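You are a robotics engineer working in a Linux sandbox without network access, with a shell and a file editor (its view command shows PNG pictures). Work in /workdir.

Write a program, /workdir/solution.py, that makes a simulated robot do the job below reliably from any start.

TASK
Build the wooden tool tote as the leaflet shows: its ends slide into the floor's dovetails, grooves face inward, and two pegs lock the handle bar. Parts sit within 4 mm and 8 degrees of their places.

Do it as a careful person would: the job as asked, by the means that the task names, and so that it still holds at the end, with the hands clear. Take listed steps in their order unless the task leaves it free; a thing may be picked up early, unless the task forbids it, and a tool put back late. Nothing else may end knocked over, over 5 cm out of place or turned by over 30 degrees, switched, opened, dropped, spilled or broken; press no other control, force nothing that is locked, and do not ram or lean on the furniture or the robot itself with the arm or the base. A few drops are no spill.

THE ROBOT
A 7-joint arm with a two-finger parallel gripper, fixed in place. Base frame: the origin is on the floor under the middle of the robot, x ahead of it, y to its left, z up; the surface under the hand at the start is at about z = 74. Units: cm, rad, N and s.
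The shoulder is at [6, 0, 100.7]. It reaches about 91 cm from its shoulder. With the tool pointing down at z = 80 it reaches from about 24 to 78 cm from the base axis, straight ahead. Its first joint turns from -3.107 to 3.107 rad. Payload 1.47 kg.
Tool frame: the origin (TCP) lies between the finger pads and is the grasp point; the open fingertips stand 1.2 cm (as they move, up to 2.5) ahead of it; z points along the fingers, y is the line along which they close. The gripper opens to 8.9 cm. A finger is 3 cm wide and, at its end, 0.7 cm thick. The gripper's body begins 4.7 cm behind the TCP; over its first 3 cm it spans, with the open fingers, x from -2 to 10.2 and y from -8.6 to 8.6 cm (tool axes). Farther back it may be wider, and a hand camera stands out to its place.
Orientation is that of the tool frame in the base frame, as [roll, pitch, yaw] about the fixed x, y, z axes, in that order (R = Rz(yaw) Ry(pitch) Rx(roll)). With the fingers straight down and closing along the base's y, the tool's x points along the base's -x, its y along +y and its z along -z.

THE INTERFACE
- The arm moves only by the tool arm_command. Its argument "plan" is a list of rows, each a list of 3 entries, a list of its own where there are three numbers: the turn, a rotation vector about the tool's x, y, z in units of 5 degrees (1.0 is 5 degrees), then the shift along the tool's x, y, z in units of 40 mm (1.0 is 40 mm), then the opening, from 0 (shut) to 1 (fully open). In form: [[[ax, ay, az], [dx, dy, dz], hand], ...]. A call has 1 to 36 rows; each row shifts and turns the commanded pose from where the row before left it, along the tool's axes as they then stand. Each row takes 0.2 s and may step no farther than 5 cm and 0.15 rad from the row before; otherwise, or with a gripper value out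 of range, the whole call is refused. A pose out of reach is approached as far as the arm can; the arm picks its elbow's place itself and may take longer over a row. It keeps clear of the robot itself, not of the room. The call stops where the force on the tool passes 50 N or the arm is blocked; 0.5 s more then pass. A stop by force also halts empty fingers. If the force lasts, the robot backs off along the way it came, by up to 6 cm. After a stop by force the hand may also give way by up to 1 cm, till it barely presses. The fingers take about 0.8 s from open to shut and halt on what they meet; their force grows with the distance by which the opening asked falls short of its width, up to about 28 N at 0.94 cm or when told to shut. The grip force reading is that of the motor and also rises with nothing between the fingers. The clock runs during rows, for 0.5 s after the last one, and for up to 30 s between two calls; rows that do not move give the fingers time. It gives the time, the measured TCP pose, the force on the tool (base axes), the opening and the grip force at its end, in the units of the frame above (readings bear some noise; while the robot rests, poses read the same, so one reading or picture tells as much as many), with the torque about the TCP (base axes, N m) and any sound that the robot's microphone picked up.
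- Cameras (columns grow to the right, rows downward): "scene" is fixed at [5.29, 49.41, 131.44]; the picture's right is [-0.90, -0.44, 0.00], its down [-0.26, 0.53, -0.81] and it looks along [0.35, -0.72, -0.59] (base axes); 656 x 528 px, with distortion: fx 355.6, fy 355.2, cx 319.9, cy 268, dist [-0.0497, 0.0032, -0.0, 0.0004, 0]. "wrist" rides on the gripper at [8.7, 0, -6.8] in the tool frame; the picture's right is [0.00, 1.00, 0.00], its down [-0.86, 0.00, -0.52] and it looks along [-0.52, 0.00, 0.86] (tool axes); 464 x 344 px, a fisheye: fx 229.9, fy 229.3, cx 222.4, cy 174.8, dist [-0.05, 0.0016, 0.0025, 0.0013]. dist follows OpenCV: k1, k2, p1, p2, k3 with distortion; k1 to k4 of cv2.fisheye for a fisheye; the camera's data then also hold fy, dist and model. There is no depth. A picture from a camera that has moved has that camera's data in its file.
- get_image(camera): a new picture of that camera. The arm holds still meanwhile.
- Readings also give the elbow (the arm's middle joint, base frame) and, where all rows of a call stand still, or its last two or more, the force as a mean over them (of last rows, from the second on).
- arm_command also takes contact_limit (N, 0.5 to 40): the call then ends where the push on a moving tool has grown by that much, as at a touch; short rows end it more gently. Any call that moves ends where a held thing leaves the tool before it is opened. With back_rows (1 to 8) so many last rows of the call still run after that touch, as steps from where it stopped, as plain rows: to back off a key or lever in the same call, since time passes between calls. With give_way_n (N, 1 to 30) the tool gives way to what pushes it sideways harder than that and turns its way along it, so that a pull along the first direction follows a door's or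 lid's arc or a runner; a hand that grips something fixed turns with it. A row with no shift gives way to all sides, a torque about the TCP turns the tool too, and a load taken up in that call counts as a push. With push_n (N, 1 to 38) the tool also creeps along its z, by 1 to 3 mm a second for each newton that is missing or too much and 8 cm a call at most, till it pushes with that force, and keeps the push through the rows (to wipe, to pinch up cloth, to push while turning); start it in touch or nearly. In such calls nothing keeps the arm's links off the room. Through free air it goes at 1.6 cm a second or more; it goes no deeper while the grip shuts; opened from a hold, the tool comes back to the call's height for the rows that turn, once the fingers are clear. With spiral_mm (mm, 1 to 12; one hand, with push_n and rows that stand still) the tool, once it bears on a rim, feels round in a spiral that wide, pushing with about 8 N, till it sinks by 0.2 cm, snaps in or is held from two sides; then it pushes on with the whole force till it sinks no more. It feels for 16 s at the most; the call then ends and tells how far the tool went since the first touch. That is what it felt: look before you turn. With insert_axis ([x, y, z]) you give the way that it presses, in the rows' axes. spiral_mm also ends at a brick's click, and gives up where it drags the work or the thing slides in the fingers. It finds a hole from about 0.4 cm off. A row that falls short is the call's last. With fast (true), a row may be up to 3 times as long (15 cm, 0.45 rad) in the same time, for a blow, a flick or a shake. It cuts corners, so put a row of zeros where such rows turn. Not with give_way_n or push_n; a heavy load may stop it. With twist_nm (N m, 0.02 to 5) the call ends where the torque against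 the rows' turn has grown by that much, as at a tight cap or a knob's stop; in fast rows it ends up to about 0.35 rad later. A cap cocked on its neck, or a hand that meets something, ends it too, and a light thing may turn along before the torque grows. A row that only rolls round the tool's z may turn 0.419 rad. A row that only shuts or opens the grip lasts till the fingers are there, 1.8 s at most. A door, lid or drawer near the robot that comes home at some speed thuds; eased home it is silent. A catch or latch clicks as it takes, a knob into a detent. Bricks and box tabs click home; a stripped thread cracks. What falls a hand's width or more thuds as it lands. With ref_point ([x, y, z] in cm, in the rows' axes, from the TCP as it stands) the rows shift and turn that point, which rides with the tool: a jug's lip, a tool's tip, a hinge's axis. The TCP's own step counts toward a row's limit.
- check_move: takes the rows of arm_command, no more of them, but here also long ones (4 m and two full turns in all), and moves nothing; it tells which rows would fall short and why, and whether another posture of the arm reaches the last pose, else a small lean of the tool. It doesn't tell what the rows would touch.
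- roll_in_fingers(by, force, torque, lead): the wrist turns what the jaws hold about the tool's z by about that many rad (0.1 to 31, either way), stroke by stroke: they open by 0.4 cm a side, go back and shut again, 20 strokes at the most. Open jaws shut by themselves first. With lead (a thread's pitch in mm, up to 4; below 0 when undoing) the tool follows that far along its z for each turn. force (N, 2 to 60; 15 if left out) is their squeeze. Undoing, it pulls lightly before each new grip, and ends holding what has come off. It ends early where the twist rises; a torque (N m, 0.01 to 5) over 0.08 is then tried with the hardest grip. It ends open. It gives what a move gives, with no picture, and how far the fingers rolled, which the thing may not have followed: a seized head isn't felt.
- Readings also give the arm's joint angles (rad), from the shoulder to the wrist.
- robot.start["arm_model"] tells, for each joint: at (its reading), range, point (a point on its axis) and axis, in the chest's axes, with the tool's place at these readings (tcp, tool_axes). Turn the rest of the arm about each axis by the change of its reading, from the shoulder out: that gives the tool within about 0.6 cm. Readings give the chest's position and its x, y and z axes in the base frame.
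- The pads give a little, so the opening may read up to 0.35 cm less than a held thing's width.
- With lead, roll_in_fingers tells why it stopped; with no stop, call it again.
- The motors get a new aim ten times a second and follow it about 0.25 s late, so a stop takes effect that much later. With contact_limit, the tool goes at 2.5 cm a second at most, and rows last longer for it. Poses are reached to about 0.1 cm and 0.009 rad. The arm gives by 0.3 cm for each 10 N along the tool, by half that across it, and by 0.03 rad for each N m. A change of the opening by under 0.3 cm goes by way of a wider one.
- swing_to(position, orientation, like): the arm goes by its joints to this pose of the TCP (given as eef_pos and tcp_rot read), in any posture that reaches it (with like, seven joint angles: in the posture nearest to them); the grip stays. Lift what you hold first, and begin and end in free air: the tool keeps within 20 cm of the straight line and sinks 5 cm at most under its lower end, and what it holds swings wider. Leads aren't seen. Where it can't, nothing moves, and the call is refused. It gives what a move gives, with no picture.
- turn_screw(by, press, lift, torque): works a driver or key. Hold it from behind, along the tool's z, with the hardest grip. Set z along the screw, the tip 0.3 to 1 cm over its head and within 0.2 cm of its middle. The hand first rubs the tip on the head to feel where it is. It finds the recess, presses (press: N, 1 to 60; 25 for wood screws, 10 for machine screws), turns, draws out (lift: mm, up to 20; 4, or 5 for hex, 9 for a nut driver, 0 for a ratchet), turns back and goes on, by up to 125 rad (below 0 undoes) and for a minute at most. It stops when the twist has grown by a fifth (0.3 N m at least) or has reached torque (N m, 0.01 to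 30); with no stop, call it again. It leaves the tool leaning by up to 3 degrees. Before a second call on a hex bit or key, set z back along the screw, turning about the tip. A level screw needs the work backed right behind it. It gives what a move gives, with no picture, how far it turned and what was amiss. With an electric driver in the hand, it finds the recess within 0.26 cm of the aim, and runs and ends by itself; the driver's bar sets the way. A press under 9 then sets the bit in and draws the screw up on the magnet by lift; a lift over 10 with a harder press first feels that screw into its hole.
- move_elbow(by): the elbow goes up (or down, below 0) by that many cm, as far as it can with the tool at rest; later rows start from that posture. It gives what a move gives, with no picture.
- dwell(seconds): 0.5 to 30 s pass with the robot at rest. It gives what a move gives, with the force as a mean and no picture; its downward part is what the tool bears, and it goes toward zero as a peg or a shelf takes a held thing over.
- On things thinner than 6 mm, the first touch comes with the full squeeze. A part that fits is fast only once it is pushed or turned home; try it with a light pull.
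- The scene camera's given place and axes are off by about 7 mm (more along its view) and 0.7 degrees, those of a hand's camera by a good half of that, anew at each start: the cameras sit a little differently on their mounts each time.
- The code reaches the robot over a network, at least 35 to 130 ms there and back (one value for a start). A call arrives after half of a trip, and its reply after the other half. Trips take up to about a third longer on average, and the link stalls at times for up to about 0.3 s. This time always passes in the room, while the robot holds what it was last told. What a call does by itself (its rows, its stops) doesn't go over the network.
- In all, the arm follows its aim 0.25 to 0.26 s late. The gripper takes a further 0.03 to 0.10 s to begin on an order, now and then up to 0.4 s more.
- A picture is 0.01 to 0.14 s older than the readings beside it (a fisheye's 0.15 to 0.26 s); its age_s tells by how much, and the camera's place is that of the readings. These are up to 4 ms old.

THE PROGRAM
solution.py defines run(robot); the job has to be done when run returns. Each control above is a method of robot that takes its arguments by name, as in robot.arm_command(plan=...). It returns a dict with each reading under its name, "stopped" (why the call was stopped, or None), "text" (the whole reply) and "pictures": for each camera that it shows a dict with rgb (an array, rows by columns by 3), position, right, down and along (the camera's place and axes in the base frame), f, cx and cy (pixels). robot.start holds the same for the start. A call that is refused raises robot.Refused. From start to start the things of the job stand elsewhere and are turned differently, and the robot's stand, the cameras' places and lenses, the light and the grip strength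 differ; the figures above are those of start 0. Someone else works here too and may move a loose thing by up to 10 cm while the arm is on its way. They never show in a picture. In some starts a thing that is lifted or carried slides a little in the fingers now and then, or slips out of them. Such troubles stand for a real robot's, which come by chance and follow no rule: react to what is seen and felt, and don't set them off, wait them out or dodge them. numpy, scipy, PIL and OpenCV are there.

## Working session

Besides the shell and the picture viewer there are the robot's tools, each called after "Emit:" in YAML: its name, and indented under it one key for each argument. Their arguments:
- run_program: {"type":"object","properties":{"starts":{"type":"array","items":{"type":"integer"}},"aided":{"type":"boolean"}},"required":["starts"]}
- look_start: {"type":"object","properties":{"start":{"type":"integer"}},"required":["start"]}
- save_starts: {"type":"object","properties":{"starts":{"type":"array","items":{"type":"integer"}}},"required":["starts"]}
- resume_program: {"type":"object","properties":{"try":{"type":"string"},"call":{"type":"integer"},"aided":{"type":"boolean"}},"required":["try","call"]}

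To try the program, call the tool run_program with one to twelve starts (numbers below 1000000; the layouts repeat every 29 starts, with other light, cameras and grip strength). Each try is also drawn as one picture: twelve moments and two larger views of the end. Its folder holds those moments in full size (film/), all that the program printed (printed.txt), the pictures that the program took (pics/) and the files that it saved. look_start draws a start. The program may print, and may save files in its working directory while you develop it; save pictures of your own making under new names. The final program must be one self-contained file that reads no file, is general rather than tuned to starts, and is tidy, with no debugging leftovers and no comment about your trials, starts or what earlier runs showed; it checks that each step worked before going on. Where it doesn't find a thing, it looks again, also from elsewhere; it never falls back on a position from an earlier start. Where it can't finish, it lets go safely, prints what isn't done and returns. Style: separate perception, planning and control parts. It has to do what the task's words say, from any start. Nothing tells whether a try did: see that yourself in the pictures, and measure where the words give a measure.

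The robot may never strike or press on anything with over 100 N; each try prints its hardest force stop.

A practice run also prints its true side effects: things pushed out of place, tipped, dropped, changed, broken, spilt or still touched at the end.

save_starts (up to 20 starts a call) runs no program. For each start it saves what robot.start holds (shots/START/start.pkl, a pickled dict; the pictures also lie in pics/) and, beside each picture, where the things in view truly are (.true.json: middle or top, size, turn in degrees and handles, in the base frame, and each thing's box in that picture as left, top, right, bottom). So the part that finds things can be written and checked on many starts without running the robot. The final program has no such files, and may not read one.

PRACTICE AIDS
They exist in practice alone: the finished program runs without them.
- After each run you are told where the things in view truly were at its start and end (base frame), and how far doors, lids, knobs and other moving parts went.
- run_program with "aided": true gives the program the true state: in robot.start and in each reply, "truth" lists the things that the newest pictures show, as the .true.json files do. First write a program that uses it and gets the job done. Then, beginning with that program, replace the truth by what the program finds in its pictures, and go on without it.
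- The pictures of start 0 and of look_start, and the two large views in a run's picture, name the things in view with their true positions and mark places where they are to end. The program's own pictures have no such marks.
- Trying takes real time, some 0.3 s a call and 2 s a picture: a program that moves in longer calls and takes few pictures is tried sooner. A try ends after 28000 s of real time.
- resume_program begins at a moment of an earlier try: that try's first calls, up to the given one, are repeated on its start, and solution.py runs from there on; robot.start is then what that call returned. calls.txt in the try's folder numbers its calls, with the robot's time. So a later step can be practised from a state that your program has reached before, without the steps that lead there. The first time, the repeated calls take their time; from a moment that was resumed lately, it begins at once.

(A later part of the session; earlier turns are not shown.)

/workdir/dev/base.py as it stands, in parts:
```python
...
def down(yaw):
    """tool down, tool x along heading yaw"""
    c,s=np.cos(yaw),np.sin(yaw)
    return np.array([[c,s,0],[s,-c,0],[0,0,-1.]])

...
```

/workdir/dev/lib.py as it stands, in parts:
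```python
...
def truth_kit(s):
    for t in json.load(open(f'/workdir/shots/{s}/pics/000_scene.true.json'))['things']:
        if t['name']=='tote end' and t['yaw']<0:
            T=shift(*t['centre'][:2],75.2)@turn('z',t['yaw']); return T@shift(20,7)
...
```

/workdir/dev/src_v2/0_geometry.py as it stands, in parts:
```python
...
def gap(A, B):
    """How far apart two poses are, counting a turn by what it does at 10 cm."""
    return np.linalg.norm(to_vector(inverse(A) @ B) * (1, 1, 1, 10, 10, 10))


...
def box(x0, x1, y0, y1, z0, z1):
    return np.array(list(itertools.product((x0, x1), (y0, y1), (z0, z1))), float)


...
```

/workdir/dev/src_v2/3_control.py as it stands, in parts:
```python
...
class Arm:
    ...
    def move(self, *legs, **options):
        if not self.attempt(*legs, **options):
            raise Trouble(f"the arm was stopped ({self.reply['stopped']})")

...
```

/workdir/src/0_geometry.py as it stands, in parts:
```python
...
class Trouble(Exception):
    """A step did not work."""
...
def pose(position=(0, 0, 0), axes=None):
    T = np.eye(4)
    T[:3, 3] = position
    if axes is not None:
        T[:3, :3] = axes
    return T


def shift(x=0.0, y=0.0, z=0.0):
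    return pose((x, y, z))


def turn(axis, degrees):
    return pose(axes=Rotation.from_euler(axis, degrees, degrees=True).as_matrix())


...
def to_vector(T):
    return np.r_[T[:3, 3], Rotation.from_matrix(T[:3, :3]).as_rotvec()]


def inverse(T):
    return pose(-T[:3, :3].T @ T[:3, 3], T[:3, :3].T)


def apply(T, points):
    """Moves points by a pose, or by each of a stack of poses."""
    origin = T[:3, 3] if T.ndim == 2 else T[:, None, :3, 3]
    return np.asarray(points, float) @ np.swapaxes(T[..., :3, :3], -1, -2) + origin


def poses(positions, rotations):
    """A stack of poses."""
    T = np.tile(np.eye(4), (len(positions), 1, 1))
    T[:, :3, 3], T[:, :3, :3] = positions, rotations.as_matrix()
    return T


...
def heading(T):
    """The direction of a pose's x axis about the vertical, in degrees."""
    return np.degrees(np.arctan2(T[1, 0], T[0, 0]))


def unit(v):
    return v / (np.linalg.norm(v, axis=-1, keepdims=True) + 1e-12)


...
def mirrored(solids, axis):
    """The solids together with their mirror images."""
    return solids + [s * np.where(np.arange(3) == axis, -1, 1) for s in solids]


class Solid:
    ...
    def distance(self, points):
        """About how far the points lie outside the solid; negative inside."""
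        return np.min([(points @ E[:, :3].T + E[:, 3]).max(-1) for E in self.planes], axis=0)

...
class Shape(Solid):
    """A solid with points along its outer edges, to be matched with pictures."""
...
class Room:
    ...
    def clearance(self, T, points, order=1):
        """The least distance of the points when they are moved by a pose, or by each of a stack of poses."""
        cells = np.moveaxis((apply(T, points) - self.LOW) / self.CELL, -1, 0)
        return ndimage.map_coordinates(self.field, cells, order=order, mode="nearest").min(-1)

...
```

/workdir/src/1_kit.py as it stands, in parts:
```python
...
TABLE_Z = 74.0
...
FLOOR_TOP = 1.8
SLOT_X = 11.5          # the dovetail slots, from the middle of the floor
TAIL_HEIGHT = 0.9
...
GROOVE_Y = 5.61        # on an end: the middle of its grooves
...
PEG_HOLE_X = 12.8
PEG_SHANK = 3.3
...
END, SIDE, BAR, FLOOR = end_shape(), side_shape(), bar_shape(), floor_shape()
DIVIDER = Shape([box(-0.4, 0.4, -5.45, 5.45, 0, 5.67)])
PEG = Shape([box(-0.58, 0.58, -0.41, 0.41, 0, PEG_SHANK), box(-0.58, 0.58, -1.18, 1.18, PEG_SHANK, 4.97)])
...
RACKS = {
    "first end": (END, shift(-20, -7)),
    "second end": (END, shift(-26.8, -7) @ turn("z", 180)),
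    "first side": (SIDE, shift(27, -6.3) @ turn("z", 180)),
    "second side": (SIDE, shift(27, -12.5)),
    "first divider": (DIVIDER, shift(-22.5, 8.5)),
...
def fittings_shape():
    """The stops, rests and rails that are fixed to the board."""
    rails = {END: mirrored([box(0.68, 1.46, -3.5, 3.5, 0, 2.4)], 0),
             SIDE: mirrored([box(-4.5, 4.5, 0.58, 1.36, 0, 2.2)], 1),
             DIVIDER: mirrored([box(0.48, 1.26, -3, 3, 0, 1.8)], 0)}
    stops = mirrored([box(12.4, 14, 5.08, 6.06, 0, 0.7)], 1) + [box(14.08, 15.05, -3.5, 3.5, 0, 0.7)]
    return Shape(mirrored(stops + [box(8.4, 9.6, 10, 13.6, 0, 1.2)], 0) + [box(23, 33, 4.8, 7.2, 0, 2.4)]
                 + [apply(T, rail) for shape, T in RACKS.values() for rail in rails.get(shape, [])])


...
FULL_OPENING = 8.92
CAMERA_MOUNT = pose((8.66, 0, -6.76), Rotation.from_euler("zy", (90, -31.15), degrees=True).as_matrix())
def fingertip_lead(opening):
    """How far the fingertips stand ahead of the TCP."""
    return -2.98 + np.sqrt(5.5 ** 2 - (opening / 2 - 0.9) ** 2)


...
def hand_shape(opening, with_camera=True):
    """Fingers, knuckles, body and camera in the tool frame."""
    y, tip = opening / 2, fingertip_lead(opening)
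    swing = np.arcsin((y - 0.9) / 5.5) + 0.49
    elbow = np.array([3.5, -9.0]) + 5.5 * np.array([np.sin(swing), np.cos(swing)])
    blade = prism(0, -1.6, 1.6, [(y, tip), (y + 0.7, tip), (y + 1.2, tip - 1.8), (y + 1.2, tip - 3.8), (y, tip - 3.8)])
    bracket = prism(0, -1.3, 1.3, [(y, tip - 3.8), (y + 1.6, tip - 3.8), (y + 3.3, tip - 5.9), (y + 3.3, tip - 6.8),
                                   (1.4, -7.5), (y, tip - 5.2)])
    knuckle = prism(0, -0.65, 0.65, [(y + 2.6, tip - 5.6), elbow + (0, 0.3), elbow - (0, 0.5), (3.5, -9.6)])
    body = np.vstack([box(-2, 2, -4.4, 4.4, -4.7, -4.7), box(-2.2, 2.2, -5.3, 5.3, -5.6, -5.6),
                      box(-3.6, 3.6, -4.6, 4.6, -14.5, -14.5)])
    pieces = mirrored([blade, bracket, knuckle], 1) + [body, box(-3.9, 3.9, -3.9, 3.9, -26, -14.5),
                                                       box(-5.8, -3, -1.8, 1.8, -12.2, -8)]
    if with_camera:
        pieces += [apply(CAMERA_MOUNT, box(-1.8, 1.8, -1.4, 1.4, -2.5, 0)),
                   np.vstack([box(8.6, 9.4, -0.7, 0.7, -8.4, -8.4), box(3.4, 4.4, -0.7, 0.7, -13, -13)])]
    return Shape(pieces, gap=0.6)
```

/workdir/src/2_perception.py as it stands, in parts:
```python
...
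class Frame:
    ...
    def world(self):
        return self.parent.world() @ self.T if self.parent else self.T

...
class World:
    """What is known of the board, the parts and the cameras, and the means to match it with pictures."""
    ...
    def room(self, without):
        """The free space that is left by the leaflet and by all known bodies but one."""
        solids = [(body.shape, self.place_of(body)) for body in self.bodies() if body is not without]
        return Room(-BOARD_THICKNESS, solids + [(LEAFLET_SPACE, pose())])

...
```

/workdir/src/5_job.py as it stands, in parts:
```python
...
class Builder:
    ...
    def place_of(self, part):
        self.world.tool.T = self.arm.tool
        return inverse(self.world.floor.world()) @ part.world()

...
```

```bash
cd /workdir && cat > src/4_planning.py <<'EOF'


# ======================================================================================
# Planning
# ======================================================================================

SHOULDER = np.array([6.0, 0.0, 100.7])
CLEAR_Z = 19.5         # at this height over the board the empty hand clears the tote
DOWN = np.array([0.0, 0.0, -1.0])
FINGER_PLAY = 1.3      # how much wider than a part the fingers open

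# Where the parts belong, in the floor's frame and in the leaflet's order.
SEATS = {
    "first end": shift(SLOT_X, 0, FLOOR_TOP - TAIL_HEIGHT),
    "second end": shift(-SLOT_X, 0, FLOOR_TOP - TAIL_HEIGHT) @ turn("z", 180),
    "first side": shift(0, GROOVE_Y, 0.3) @ turn("z", 180),
    "second side": shift(0, -GROOVE_Y, 0.3),
    "first divider": shift(5.5, 0, FLOOR_TOP),
    "second divider": shift(0, 0, FLOOR_TOP),
    "third divider": shift(-5.5, 0, FLOOR_TOP),
    "handle bar": shift(0, 0, 12.7),
    "first peg": shift(PEG_HOLE_X, 0, 13.7 - PEG_SHANK),
    "second peg": shift(-PEG_HOLE_X, 0, 13.7 - PEG_SHANK),
}
ENDS = ("first end", "second end")

# The parts that take each kind of part, and the height on it at which they first meet.
TAKERS = {SIDE: (ENDS, 7.2), DIVIDER: (("first side", "second side"), 5.6), BAR: (ENDS, 0.0),
          PEG: (("handle bar",), PEG_SHANK)}

# The half turns that leave a part the same.
SYMMETRIES = {END: "", SIDE: "", DIVIDER: "xyz", BAR: "xyz", PEG: "z"}

# How deep a part goes into its rack.
RACK_DEPTH = {END: 2.4, SIDE: 2.2, DIVIDER: 1.8, BAR: 0.0, PEG: 2.0}

# How the parts can be pinched: the axis across the fingers, the width, the points between the pads,
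# and whether that holds the part exactly enough to fit it.
PINCHES = {
    END: [(0, 1.2, [(0, 0, 10.3)], True), (0, 1.2, [(0, y, 3) for y in (-3.5, 3.5)], False),
          (1, 6.0, [(0, 0, 13.2)], False)],
    SIDE: [(1, 1.0, [(x, 0, z) for x in (-8, -2, 2, 8) for z in (1.8, 5.4)], True),
           (2, 7.2, [(x, 0, 3.6) for x in (-8, -2, 2, 8)], False)],
    DIVIDER: [(0, 0.8, [(0, y, z) for y in (-3.5, -2.5, 0, 2.5, 3.5) for z in (1.1, 4.57)], True),
              (2, 5.67, [(0, y, 2.83) for y in (-3.5, -2, 0, 2, 3.5)], False)],
    BAR: [(axis, 2.0, [(x, 0, 0) for x in (-9, -6, -3, 3, 6, 9)], True) for axis in (1, 2)],
    PEG: [(0, 1.16, [(0, 0, 4.75)], True), (0, 1.16, [(0, 0, 3.6)], False), (1, 2.36, [(0, 0, 4.3)], False)],
}


def downward(x, y, z, facing=90, lean=0):
    """A tool pose that points down, with the camera towards the heading `facing` and the fingers leaning that way."""
    return shift(x, y, z) @ turn("z", facing) @ turn("x", 180) @ turn("y", lean)


SURVEY_POSES = [downward(0, 0, 25), downward(-20, 0, 21, 90, 20), downward(-10, -2, 19.5, 10),
                downward(4, 0, 9, 0), downward(4, 0, 9, 90, -15), downward(2, 0, 9, 180), downward(22, -2, 19.5)]


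def lookout(azimuth):
    """A pose in the base frame, high over the table, from which to look for the board."""
    return turn("z", azimuth) @ downward(42, 0, TABLE_Z + 38, 0, 20)


def search_poses(near):
    """Rounds of tool poses from which to look for a part: around a point, over the whole board, then obliquely."""
    x, y = np.clip(near[0], -26, 26), np.clip(near[1], -10, 6)
    return [[downward(x + 11, y - 2, 23, 160, 20), downward(x, y - 7, 23, 90, 20), downward(x - 11, y - 2, 23, 20, 20)],
            [downward(u, -8, 27, 90, 25) for u in (-24, 0, 24)],
            [downward(x - 14, y - 8, 21, 45, 45), downward(x, y + 1, 21, 90, 0), downward(x + 14, y - 8, 21, 135, 45)]]


def ready_joints(goal):
    """A posture with the elbow up for a tool pose that points down."""
    azimuth = np.arctan2(*(goal[:2, 3] - SHOULDER[:2])[::-1])
    roll = (azimuth - np.radians(heading(goal)) + np.pi) % (2 * np.pi) - np.pi
    return [float(azimuth), -0.4, 0.0, 2.1, 0.0, 1.3, float(roll)]


def namings(shape):
    return [pose()] + [shape.turned(axis, 180) for axis in SYMMETRIES[shape]]


def seat_of(part, world):
    """Where the part belongs on the board, given how the parts that take it really stand."""
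    seat = world.floor.T @ SEATS[part.name]
    if part.shape not in TAKERS:
        return seat
    names, height = TAKERS[part.shape]
    joints = []
    for name in names:
        there, joint = SEATS[name], apply(SEATS[part.name], (0, 0, height))
        if len(names) == 2:
            across = np.argmax(np.abs(there[:2, 3]))
            joint[across] = there[across, 3]
        joints.append((apply(world.floor.T, joint), apply(world.place_of(world.parts[name]) @ inverse(there), joint)))
    planned, real = np.array(joints).transpose(1, 0, 2)
    span, offsets = planned[-1] - planned[0], real - planned
    yaw = np.cross(span, offsets[-1] - offsets[0])[2] / max(span @ span, 1)
    mean = offsets.mean(0) * {BAR: (0, 1, 0), PEG: (1, 1, 1)}.get(part.shape, (1, 1, 0))
    return shift(*mean) @ pose(seat[:3, 3], turn("z", np.degrees(yaw))[:3, :3] @ seat[:3, :3])


def misfit(part, seat, world):
    """The shift of the part's middle from a seat, and its turn in degrees."""
    T = min((world.place_of(part) @ naming for naming in namings(part.shape)), key=lambda T: gap(T, seat))
    return (apply(T, part.shape.middle) - apply(seat, part.shape.middle),
            np.degrees(np.linalg.norm(to_vector(inverse(seat) @ T)[3:])))


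class Joint:
    """A straight way by which a part goes to a goal. The rims are the distances from there at which it enters things."""

    def __init__(self, goal, way, rims, aside=(0, 0, 0)):
        self.goal, self.way, self.rims = goal, np.array(way, float), rims
        self.mouth = self.short_by(rims[0] + 0.8)
        self.start = shift(*aside) @ self.mouth

    def short_by(self, distance):
        return shift(*(-distance * self.way)) @ self.goal

    def left(self, T):
        return (self.goal[:3, 3] - T[:3, 3]) @ self.way

    def holds(self, T, point):
        """Whether a part at the pose has entered already, judged at a point given on the board."""
        on_way = self.short_by(self.left(T))
        off = apply(T @ inverse(on_way), point) - point
        turned = np.linalg.norm(to_vector(inverse(on_way) @ T)[3:])
        return -5 < self.left(T) < self.rims[0] and turned < 0.5 and np.linalg.norm(np.cross(off, self.way)) < 0.5

    def poses_from(self, left):
        return [self.short_by(distance) for distance in np.linspace(left, 0, 2 + int(abs(left) / 2))]


def joint_of(part, world, through=False):
    """The way into the part's seat. The bar goes in two strokes, with a new grip when it is half `through`."""
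    seat = seat_of(part, world)
    if part.shape is END:
        return Joint(shift(z=0.08) @ seat, world.floor.T[:3, 1], (9.9,), (0, 0, 1.4))
    if part.shape is BAR:
        line = shift(z=0.15) @ seat
        return Joint(line, -line[:3, 0], (4.4,)) if through else Joint(line @ shift(SLOT_X), -line[:3, 0], (15.9,), (1, 0, 0))
    if part.shape is PEG:
        return Joint(shift(z=1.65) @ seat, DOWN, (1.65,), (1.6 * np.sign(seat[0, 3]), 0, 0.7))
    return Joint(shift(z=0.1) @ seat, DOWN, (7.1, 4.35) if part.shape is SIDE else (5.6,))


def rack_joints(shape, room, on_end=False):
    """The ways into the free racks for a shape; a plate can also stand on end in them."""
    stances = [pose()]
    if on_end:
        stances = [shape.turned("xyz"[np.argmin(shape.size)], angle) for angle in (90, -90) if shape in (SIDE, DIVIDER)]
    joints = []
    for (kind, rack), stance, half_turn in itertools.product(RACKS.values(), stances, (0, 180)):
        if kind is shape and room.clearance(rack, [shape.middle]) > 0.3:
            lowest = apply(stance, shape.corners)[:, 2].min() - shape.low[2]
            goal = shift(z=0.1 - lowest) @ rack @ turn("z", half_turn) @ stance
            if room.clearance(goal, shape.skin) > -0.15:
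                joints.append(Joint(goal, DOWN, (RACK_DEPTH[shape],)))
    return joints


@functools.lru_cache(maxsize=None)
def grips_of(shape):
    """Tool poses in the part's frame, each with its width and whether it is fit for the joints."""
    grips = []
    for axis, width, points, exact in PINCHES[shape]:
        closing = [turn("z", -90), pose(), turn("x", 90)][axis]
        for point, angle, flip in itertools.product(points, range(0, 360, 15), (0, 180)):
            T = shift(*point) @ closing @ turn("y", angle) @ turn("z", flip) @ shift(z=1.2 - fingertip_lead(width))
            grips.append((T, width, exact))
    return grips


def tool_poses(c):
    """The poses for rows of position, facing and two tilts."""
    rotations = Rotation.from_rotvec(c[:, 3:4] * (0, 0, 1)) * Rotation.from_rotvec(np.c_[c[:, 4:], np.zeros(len(c))])
    return poses(c[:, :3], rotations * Rotation.from_rotvec((np.pi, 0, 0)))


def leg_poses(a, b, cm, rad):
    """Poses from one set of tool coordinates to another, at most so far apart."""
    count = max(np.linalg.norm(b[:3] - a[:3]) / cm, np.linalg.norm(b[3:] - a[3:]) / rad, 1)
    return tool_poses(np.linspace(a, b, int(np.ceil(count)) + 1)[1:])


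# A way to move a part: how its frame is renamed, the tool's pose in that frame, the width held,
# the shift from which the tool comes in, and the joint to which the part goes.
Move = collections.namedtuple("Move", "naming grip width run_up joint")


class Planner:
    """Chooses grips and ways for the hand that keep clear of all known things but the part to be moved."""
    MARGIN = 1.1

    def __init__(self, world, part=None):
        self.room, self.part = world.room(part), part
        self.place = part and world.place_of(part)
        self.shoulder = apply(inverse(world.kit.T), SHOULDER)

    def coordinates(self, T):
        """Position, facing and tilts of a tool pose. The facing is counted so that the wrist keeps off its stop."""
        R = Rotation.from_matrix(T[:3, :3] * (1, -1, -1))
        ahead = np.arctan2(*(T[:2, 3] - self.shoulder[:2])[::-1])
        facing = (2 * np.arctan2(*R.as_quat()[2:]) - ahead + np.pi) % (2 * np.pi) - np.pi + ahead
        return np.r_[T[:3, 3], facing, (Rotation.from_rotvec((0, 0, -facing)) * R).as_rotvec()[:2]]

    @staticmethod
    def _corners(path):
        """Poses along a path of tool coordinates; each corner comes twice, so that the arm does not cut it."""
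        legs = [leg_poses(a, b, np.inf, 0.6) for a, b in zip(path, path[1:]) if np.abs(a - b).max() > 1e-6]
        return [T for leg in legs for T in (*leg, leg[-1])]

    def overpass(self, start, goal, opening):
        """A way for the empty hand over everything."""
        a, b = self.coordinates(start), self.coordinates(goal)
        for z in np.arange(CLEAR_Z, 40, 2):
            high_a, high_b = (np.r_[c[:2], max(c[2], z), c[3:]] for c in (a, b))
            if self.room.clearance(leg_poses(high_a, high_b, 1.5, 0.1), hand_shape(opening).skin, 0).min() > 1.4:
                return self._corners([a, high_a, high_b, b])
        raise Trouble("there is no free way for the hand")

    def load(self, grip, width):
        """Points on the hand and on the held part, in the tool's frame."""
        return np.vstack([hand_shape(width).skin[::2], apply(inverse(grip), self.part.shape.skin)])

    def clear_above(self, T, load):
        """The tool pose raised till its load is clear of everything."""
        for rise in np.arange(0, 18, 0.25):
            if self.room.clearance(shift(z=rise) @ T, load, 0) > self.MARGIN:
                return shift(z=rise) @ T
        raise Trouble("there is no room above it")

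    def route(self, start, goal, load):
        """A free way for the loaded hand that is short and low, as poses after the start."""
        a, b = self.coordinates(start), self.coordinates(self.clear_above(goal, load))
        rises = (0, 1.5, 3, 5, 8, 11, 14, 18)
        stops = [tuple(a[:2]), tuple(b[:2]), *itertools.product(range(-32, 33, 8), (-11.5, -7, 0, 7, 11.5))]
        paths = np.array([[a, (*a[:2], za, *a[3:]), (a[0], y if square else a[1], za, *a[3:]), (x, y, za, *turned),
                           (x, y, zb, *turned), (*b[:2], zb, *b[3:]), b]
                          for za, zb, (x, y), turned, square in
                          itertools.product(a[2] + rises, b[2] + rises, stops, (a[3:], b[3:]), (False, True))])
        lengths = np.linalg.norm(np.diff(paths[..., :3], axis=1), axis=2)
        heights = (paths[:, 1:, 2] + paths[:, :-1, 2]) / 2 - min(a[2], b[2])
        costs = (lengths * (1 + 0.15 * heights) + 2 * (lengths > 0.01)).sum(1)

        @functools.lru_cache(maxsize=None)
        def free(p, q):
            return self.room.clearance(leg_poses(np.array(p), np.array(q), 0.9, 0.06), load, 0).min() > self.MARGIN - 0.3

        for path in paths[np.argsort(costs)]:
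            corners = [tuple(c) for c in path]
            if all(free(p, q) for p, q in zip(corners, corners[1:])):
                return self._corners(path)
        raise Trouble("there is no free way for it")

    def hand_fits(self, T, width):
        """For each of a stack of tool poses, whether the hand has room there, both shut on a width and opened."""
        skin = np.vstack([hand_shape(opening).skin for opening in (width, min(width + FINGER_PLAY, FULL_OPENING))])
        fingers = skin[:, 2] > -2
        return (self.room.clearance(T, skin[fingers]) > 0.12) & (self.room.clearance(T, skin[~fingers]) > 0.4)

    def _strain(self, T):
        """How awkward a tool pose is for the arm."""
        c = self.coordinates(T)
        ahead = np.arctan2(*(T[:2, 3] - self.shoulder[:2])[::-1])
        inward = max(-unit(T[:2, 3] - self.shoulder[:2]) @ T[:2, 2], 0)
        return c[4:] @ c[4:] + 0.01 * (c[3] - ahead) ** 4 + 0.3 * inward ** 2

    def _take(self, place, grip, width):
        """The grip, made shallower if the hand needs it, and the shift from which the tool comes in; or None."""
        shape, tool = self.part.shape, place @ grip
        up = unit(-DOWN - tool[2, 1] * tool[:3, 1]) if abs(tool[2, 1]) < 0.9 else -tool[:3, 2]
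        fits = self.hand_fits(np.array([shift(*(back * up)) @ tool for back in np.arange(21) * 0.1]), width)
        if not fits.any():
            return None
        tool = shift(*(0.1 * fits.argmax() * up)) @ tool
        grip, hand = inverse(place) @ tool, hand_shape(min(width + FINGER_PLAY, FULL_OPENING)).skin
        pad = np.mgrid[-1.4:1.5:0.2, 0:1, -2.9:0:0.2].reshape(3, -1).T + (0, 0, fingertip_lead(width))
        if (shape.distance(apply(grip, pad)) < 0).sum() * 0.04 < 0.3:
            return None
        run_ups = []
        for way in (up, -tool[:3, 2]):
            tools = np.array([shift(*(back * way)) @ tool for back in range(16)])
            apart = shape.distance(apply(inverse(place) @ tools, hand)).min(1)
            length = np.argmax(apart > 1.4)
            above = np.array([shift(z=rise) @ tools[length] for rise in (0, 2, 4, 7, 10)])
            if (length and apart[:length].min() > 0.15 and self.hand_fits(np.r_[tools[:length], above], width).all()
                    and shape.distance(apply(inverse(place) @ above, hand)).min() > 1):
                run_ups.append(length * way)
        return (grip, min(run_ups, key=np.linalg.norm)) if run_ups else None

    def moves(self, joints, exact_only, entered=False):
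        """The ways to take the part into one of the joints, the easiest first."""
        shape, options = self.part.shape, []
        for joint, naming, (grip, width, exact) in itertools.product(joints, namings(shape), grips_of(shape)):
            place = self.place @ naming
            tools = place @ grip, joint.goal @ grip
            if (exact or not exact_only) and max(T[2, 2] for T in tools) < 0.05:
                if not entered or np.trace(place[:3, :3].T @ joint.goal[:3, :3]) > 2.5:
                    lever = sum(np.linalg.norm((T[:3, :3] @ (apply(grip, (0, 0, 1.2)) - shape.middle))[:2])
                                for T in (place, joint.goal))
                    cost = sum(map(self._strain, tools)) + 0.02 * lever + 0.01 * gap(*tools)
                    options.append((cost + 0.5 * (shape is BAR and not tip_in_view(grip)), joint, naming, grip, width))
        for _, joint, naming, grip, width in sorted(options, key=lambda option: option[0])[:400]:
            place = self.place @ naming
            way_in = np.array(joint.poses_from(joint.left(place) if entered else joint.left(joint.mouth)))
            taken = self.hand_fits(shift(z=0.5) @ way_in[-1:] @ grip, width).all() and self._take(place, grip, width)
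            if taken and self.hand_fits(way_in @ taken[0], width).all():
                yield Move(naming, taken[0], width, taken[1], joint)

    def outline(self, move, start, entered):
        """The main tool poses of a move, to try whether the arm reaches them."""
        tool = self.place @ move.naming @ move.grip
        way = self.overpass(start, shift(*move.run_up) @ tool, move.width) + [tool]
        if not entered:
            load = self.load(move.grip, move.width)
            way += self.route(self.clear_above(tool, load), move.joint.start @ move.grip, load)
        return way + [move.joint.goal @ move.grip]


def tip_in_view(grip):
    """Whether the wrist camera sees the bar's leading tip with this grip."""
    x, y, z = apply(inverse(grip @ CAMERA_MOUNT), (BAR.low[0] - 1.5, 0, 1))
    return np.hypot(x, y) < 0.85 * z
EOF
python3 - <<'EOF'
s=open('/workdir/src/1_kit.py').read()
s=s.replace("""    return Shape(mirrored(stops + [box(8.4, 9.6, 10, 13.6, 0, 1.2)], 0) + [box(23, 33, 4.8, 7.2, 0, 2.4)]
""","""    peg_block = [box(23, 33, 4.8, 5.48, 0, 2.4), box(23, 33, 6.52, 7.2, 0, 2.4), box(23, 33, 5.48, 6.52, 0, 0.4)]
    peg_block += [box(x0, x1, 5.48, 6.52, 0.4, 2.4) for x0, x1 in ((23, 24.3), (25.7, 30.3), (31.7, 33))]
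    return Shape(mirrored(stops + [box(8.4, 9.6, 10, 13.6, 0, 1.2)], 0) + peg_block
""")
s=s.replace("""    pieces = mirrored([blade, bracket, knuckle], 1) + [body, box(-3.9, 3.9, -3.9, 3.9, -26, -14.5),
                                                       box(-5.8, -3, -1.8, 1.8, -12.2, -8)]
""","""    motor, wrist = box(-5.8, -3, -1.8, 1.8, -12.2, -8), box(-3.9, 3.9, -3.9, 3.9, -26, -14.5)
    pieces = mirrored([blade, bracket, knuckle], 1) + [body, motor, wrist]
""")
open('/workdir/src/1_kit.py','w').write(s)
EOF
cd dev && mv ../src/5_job.py /tmp/5_job_v3.py && cat > t_plan.py <<'EOF'
from lib import *
w=World(); w.kit.T=truth_kit(5)
def desc(P,T):
    c=P.coordinates(T); return '(%.1f %.1f %.1f f%.0f t%.0f,%.0f)'%(*c[:3],*np.degrees(c[3:]))
cur=downward(22,-2,19.5)
def show(p,joints,exact,entered=False):
    t=time.time(); P=Planner(w,p); t1=time.time()
    m=next(P.moves(joints(P),exact,entered),None); t2=time.time()
    if m is None: print(p.name,'NO MOVE'); return
    tool=P.place@m.naming@m.grip; s=''
    if not entered:
        load=P.load(m.grip,m.width); a=P.clear_above(tool,load); r=P.route(a,m.joint.start@m.grip,load)
        s='lift %.1f '%(a[2,3]-tool[2,3])+' '.join(desc(P,T) for T,U in zip(r,r[1:]) if gap(T,U)<1e-6)
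    print(p.name,'w',m.width,'pick',desc(P,tool),'run',m.run_up.round(1),'goal',desc(P,m.joint.goal@m.grip),'| %.1f %.1f %.1f'%(t1-t,t2-t1,time.time()-t2),'\n     ',s)
    return m
if __name__=='__main__':
  for n in SEATS:
    p=w.parts[n]; show(p,lambda P:[joint_of(p,w)],True)
    if p.shape is BAR:
        p.T=SEATS[n]@shift(11.5); show(p,lambda P:[joint_of(p,w,True)],True,True)
    p.T=SEATS[n]
EOF
python3 t_plan.py
```

```text
first end w 1.2 pick (-20.0 -7.0 11.6 f90 t0,0) run [-0. -0.  7.] goal (11.5 0.0 12.6 f90 t0,0) | 0.0 0.1 0.1 
      lift 3.8 (-16.0 -7.0 15.4 f90 t-0,0) (-16.0 -7.0 14.5 f90 t-0,0) (11.5 -10.7 14.5 f90 t-0,0)
second end w 1.2 pick (-26.8 -7.0 11.6 f90 t0,-0) run [-0. -0.  7.] goal (-11.5 0.0 12.6 f90 t-0,-0) | 0.0 0.0 0.1 
      lift 3.8 (-11.5 -10.7 15.4 f90 t-0,-0) (-11.5 -10.7 14.5 f90 t-0,-0)
first side w 1.0 pick (29.0 -6.3 6.7 f-0 t-0,0) run [0. 0. 5.] goal (2.0 5.6 7.1 f0 t0,0) | 0.0 0.1 0.4 
      lift 3.3 (29.0 -6.3 15.0 f-0 t-0,0) (29.0 7.0 15.0 f-0 t-0,0) (8.0 7.0 15.0 f0 t-0,0) (8.0 7.0 17.5 f0 t-0,0) (2.0 5.6 17.5 f0 t-0,0)
second side w 1.0 pick (29.0 -12.5 6.7 f0 t-0,-0) run [-0.  0.  5.] goal (2.0 -5.6 7.1 f0 t-0,-0) | 0.0 0.1 0.1 
      lift 3.3 (8.0 -11.5 10.0 f0 t-0,-0) (8.0 -11.5 17.5 f0 t-0,-0) (2.0 -5.6 17.5 f0 t-0,-0)
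first divider w 0.8 pick (-22.5 5.4 5.7 f90 t0,-30) run [-0. -0.  5.] goal (5.5 -3.1 7.6 f90 t0,-30) | 0.0 0.2 0.5 
      lift 3.0 (-22.5 5.4 13.7 f90 t-0,-30) (-22.5 11.5 13.7 f90 t-0,-30) (-8.0 11.5 13.7 f90 t-0,-30) (-8.0 11.5 14.5 f90 t-0,-30) (5.5 -3.1 14.5 f90 t-0,-30)
second divider w 0.8 pick (-30.0 8.5 5.9 f90 t0,0) run [-0. -0.  4.] goal (0.0 0.0 7.8 f90 t-0,0) | 0.0 0.1 0.7 
      lift 2.8 (-30.0 8.5 16.6 f90 t-0,0) (-8.0 11.5 16.6 f90 t-0,0) (-8.0 11.5 14.7 f90 t-0,0) (0.0 0.0 14.7 f90 t-0,0)
third divider w 0.8 pick (-33.5 -10.1 5.7 f90 t0,-30) run [-0. -0.  5.] goal (-5.5 -3.1 7.6 f90 t0,-30) | 0.0 0.1 0.9 
      lift 3.0 (-33.5 -10.1 10.2 f90 t-0,-30) (-16.0 -7.0 10.2 f90 t-0,-30) (-16.0 -7.0 22.5 f90 t-0,-30) (-5.5 -3.1 22.5 f90 t-0,-30) (-5.5 -3.1 14.5 f90 t-0,-30)
handle bar w 2.0 pick (3.3 11.8 4.5 f0 t0,15) run [ 0. -0.  3.] goal (14.8 -0.0 15.1 f0 t0,15) | 0.0 0.4 0.2 
      lift 1.2 (32.0 11.5 5.7 f-0 t-0,15) (32.0 11.5 15.1 f-0 t-0,15) (32.5 -0.0 15.1 f0 t-0,15)
handle bar w 2.0 pick (8.8 -0.0 14.0 f0 t0,15) run [ 0. -0.  4.] goal (-2.7 -0.0 14.1 f0 t0,15) | 0.0 0.2 0.0 
      
first peg w 1.16 pick (25.0 6.0 6.5 f90 t0,0) run [-0. -0.  3.] goal (12.8 0.0 18.1 f90 t0,0) | 0.0 0.1 0.1 
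      lift 3.5 (16.0 7.0 10.0 f90 t-0,0) (16.0 7.0 21.3 f90 t-0,0) (14.4 0.0 21.3 f90 t-0,0)
second peg w 1.16 pick (31.0 6.0 6.5 f90 t0,0) run [-0. -0.  3.] goal (-12.8 -0.0 18.1 f90 t0,0) | 0.0 0.0 0.2 
      lift 3.5 (31.0 11.5 10.0 f90 t-0,0) (-16.0 11.5 10.0 f90 t-0,0) (-16.0 11.5 21.3 f90 t-0,0) (-14.4 -0.0 21.3 f90 t-0,0)
```

```bash
cd /workdir; ls; ls src dev; wc -l src/*; cat src/0_geometry.py
```

```text
dev
pics
runs
shots
solution.py
src
start0
dev:
base.py
cal0.py
cal1.pkl
cal1.py
debug.py
dims.pkl
dims.py
exp1.py
exp2.py
exp3.py
geo.py
layouts.py
layouts.txt
lg.sh
lib.py
mk.sh
rect.py
scenes0.png
scenes1.png
scenes2.png
sheet.png
sheet.py
show.py
src_v2
t_bias.py
t_cal.py
t_clear.py
t_coarse.py
t_e.py
t_fit.py
t_hand.py
t_hand2.py
t_hold.py
t_plan.py
t_reach.py
t_search.py
t_w.py
t_z.py
x0.npy

src:
0_geometry.py
1_kit.py
2_perception.py
3_control.py
4_planning.py
  214 src/0_geometry.py
  120 src/1_kit.py
  435 src/2_perception.py
   98 src/3_control.py
  326 src/4_planning.py
 1193 total
"""Builds the knock-down tool tote: ends, sides, dividers, handle bar, pegs.

Lengths are in cm and poses are 4x4 matrices. The kit frame lies on top of the board under the
middle of the tote's floor: x runs along the floor, y towards the leaflet, z up.
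"""
import collections
import functools
import itertools

import cv2
import numpy as np
from scipy import ndimage
from scipy.spatial import ConvexHull, cKDTree
from scipy.spatial.transform import Rotation


class Trouble(Exception):
    """A step did not work."""


# ======================================================================================
# Geometry
# ======================================================================================

def pose(position=(0, 0, 0), axes=None):
    T = np.eye(4)
    T[:3, 3] = position
    if axes is not None:
        T[:3, :3] = axes
    return T


def shift(x=0.0, y=0.0, z=0.0):
    return pose((x, y, z))


def turn(axis, degrees):
    return pose(axes=Rotation.from_euler(axis, degrees, degrees=True).as_matrix())


def from_vector(v):
    """The pose with shift v[:3] and rotation vector v[3:]."""
    return pose(v[:3], Rotation.from_rotvec(v[3:]).as_matrix())


def to_vector(T):
    return np.r_[T[:3, 3], Rotation.from_matrix(T[:3, :3]).as_rotvec()]


def inverse(T):
    return pose(-T[:3, :3].T @ T[:3, 3], T[:3, :3].T)


def apply(T, points):
    """Moves points by a pose, or by each of a stack of poses."""
    origin = T[:3, 3] if T.ndim == 2 else T[:, None, :3, 3]
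    return np.asarray(points, float) @ np.swapaxes(T[..., :3, :3], -1, -2) + origin


def poses(positions, rotations):
    """A stack of poses."""
    T = np.tile(np.eye(4), (len(positions), 1, 1))
    T[:, :3, 3], T[:, :3, :3] = positions, rotations.as_matrix()
    return T


def between(A, B, share):
    """The pose that lies the given share of the way from A to B."""
    return A @ from_vector(share * to_vector(inverse(A) @ B))


def gap(A, B):
    """How far apart two poses are, counting a turn by what it does at 10 cm."""
    return np.linalg.norm(to_vector(inverse(A) @ B) * (1, 1, 1, 10, 10, 10))


def at_height(T, z):
    return shift(z=z - T[2, 3]) @ T


def heading(T):
    """The direction of a pose's x axis about the vertical, in degrees."""
    return np.degrees(np.arctan2(T[1, 0], T[0, 0]))


def unit(v):
    return v / (np.linalg.norm(v, axis=-1, keepdims=True) + 1e-12)


def box(x0, x1, y0, y1, z0, z1):
    return np.array(list(itertools.product((x0, x1), (y0, y1), (z0, z1))), float)


def prism(axis, low, high, outline):
    return np.array([np.insert(np.array(p, float), axis, t) for t in (low, high) for p in outline])


def mirrored(solids, axis):
    """The solids together with their mirror images."""
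    return solids + [s * np.where(np.arange(3) == axis, -1, 1) for s in solids]


class Solid:
    """A union of convex pieces, each given by its corners."""

    def __init__(self, pieces):
        self.pieces = pieces
        self.hulls = [ConvexHull(p) for p in pieces]
        self.planes = [h.equations[np.unique(h.equations.round(5) + 0.0, axis=0, return_index=True)[1]]
                       for h in self.hulls]
        self.corners = np.vstack(pieces)
        self.low, self.high = self.corners.min(0), self.corners.max(0)
        self.size = self.high - self.low
        self.middle = (self.low + self.high) / 2
        self.bounds = np.c_[np.r_[np.eye(3), -np.eye(3)], np.r_[-self.high, self.low]]

    def distance(self, points):
        """About how far the points lie outside the solid; negative inside."""
        return np.min([(points @ E[:, :3].T + E[:, 3]).max(-1) for E in self.planes], axis=0)

    def surface(self, count):
        """About so many points spread over the outside, and the normals there, as long as each point's area."""
        triangles = np.vstack([p[h.simplices] for p, h in zip(self.pieces, self.hulls)])
        normals = np.vstack([h.equations[:, :3] for h in self.hulls])
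        sides = triangles[:, 1:] - triangles[:, :1]
        areas = np.cumsum(np.linalg.norm(np.cross(sides[:, 0], sides[:, 1]), axis=1) / 2)
        k = np.arange(count) + 0.5
        which = np.searchsorted(areas, k / count * areas[-1])
        spot = np.outer(k, (0.7549, 0.5698)) % 1
        spot = np.where(spot.sum(1, keepdims=True) > 1, 1 - spot, spot)
        points = triangles[which, 0] + np.einsum("nk,nkd->nd", spot, sides[which])
        outer = self.distance(points + 0.02 * normals[which]) > 0
        return points[outer], normals[which][outer] * areas[-1] / count

    def hides(self, points, eye, grow=-0.015):
        """Which of the points cannot be seen from the eye."""
        hidden = np.zeros(len(points), bool)
        near = np.flatnonzero(self._crosses(self.bounds, points, eye, max(grow, 0)))
        if len(near):
            hidden[near] = np.any([self._crosses(E, points[near], eye, grow) for E in self.planes], axis=0)
        return hidden

    @staticmethod
    def _crosses(planes, points, eye, grow):
        a = planes[:, :3] @ points.T + (planes[:, 3:] - grow)
        b = (planes[:, :3] @ eye + planes[:, 3] - grow)[:, None]
        t = a / np.where(np.abs(a - b) < 1e-12, 1e-12, a - b)
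        enter = np.where(a > 0, np.where(b > 0, 2, t), 0).max(0)
        leave = np.where((a <= 0) & (b > 0), t, 1).min(0)
        return enter < leave


class Shape(Solid):
    """A solid with points along its outer edges, to be matched with pictures."""

    def __init__(self, pieces, gap=0.25):
        super().__init__(pieces)
        points, steps, faces = [], [], []
        for corners, hull in zip(pieces, self.hulls):
            for i, k in itertools.product(range(len(hull.simplices)), range(3)):
                j = hull.neighbors[i, k]
                a, b = corners[np.delete(hull.simplices[i], k)]
                length = np.linalg.norm(b - a)
                if j > i and hull.equations[i, :3] @ hull.equations[j, :3] < 0.9 and length > 0.3:
                    n = max(1, round(length / gap))
                    points.append(a + np.outer((np.arange(n) + 0.5) / n, b - a))
                    steps.append(np.tile((b - a) / n, (n, 1)))
                    faces.append(np.tile(hull.equations[[i, j], :3], (n, 1, 1)))
        lines = np.repeat(np.arange(len(points)), [len(p) for p in points])
        points, steps = np.vstack(points), np.vstack(steps)
        across = unit(np.cross(steps, (0.31, 0.53, 0.79)))
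        other = np.cross(unit(steps), across)
        angles = np.arange(24)[:, None, None] * np.pi / 12
        ring = points + 0.02 * (np.cos(angles) * across + np.sin(angles) * other)
        outer = (self.distance(ring) <= 1e-9).mean(0) < 0.43
        self.points, self.steps, self.lines = points[outer], steps[outer], lines[outer]
        self.faces = np.vstack(faces)[outer]
        self.skin = np.vstack([self.corners, self.points[::max(1, round(0.75 / gap))], self.surface(400)[0]])

    def turned(self, axis, degrees):
        """The motion that turns the shape about its middle."""
        return shift(*self.middle) @ turn(axis, degrees) @ shift(*-self.middle)


class Room:
    """How far the places around the board lie from the table and from the given solids, up to 3 cm."""
    LOW, HIGH, CELL, RANGE = np.array([-54.0, -32.0, -3.0]), np.array([54.0, 32.0, 32.0]), 0.5, 3.0

    def __init__(self, table_z, solids):
        self.axes = axes = [np.arange(a, b + 0.01, self.CELL, dtype=np.float32) for a, b in zip(self.LOW, self.HIGH)]
        self.field = np.tile(np.minimum(axes[2] - table_z, self.RANGE), (len(axes[0]), len(axes[1]), 1))
        for solid, T in solids:
            for corners, planes in zip(solid.pieces, solid.planes):
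                corners, planes = apply(T, corners), (planes @ inverse(T)).astype(np.float32)
                block = tuple(slice(*np.searchsorted(axis, (low - self.RANGE, high + self.RANGE)))
                              for axis, low, high in zip(axes, corners.min(0), corners.max(0)))
                x, y, z = np.ix_(*(axis[part] for axis, part in zip(axes, block)))
                outside = functools.reduce(np.maximum, (a * x + b * y + (c * z + d) for a, b, c, d in planes))
                self.field[block] = np.minimum(self.field[block], outside)

    def clearance(self, T, points, order=1):
        """The least distance of the points when they are moved by a pose, or by each of a stack of poses."""
        cells = np.moveaxis((apply(T, points) - self.LOW) / self.CELL, -1, 0)
        return ndimage.map_coordinates(self.field, cells, order=order, mode="nearest").min(-1)

    def lowered(self, T, points):
        """The stack of poses, each let down from above till one of the points meets something."""
        tops = np.where(self.field < 0.1, self.axes[2], self.LOW[2]).max(2)
        moved = apply(T, points)
        cells = np.moveaxis((moved[..., :2] - self.LOW[:2]) / self.CELL, -1, 0)
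        T = T.copy()
        T[:, 2, 3] += (ndimage.map_coordinates(tops, cells, order=0, mode="nearest") - moved[..., 2]).max(1)
        return T
```

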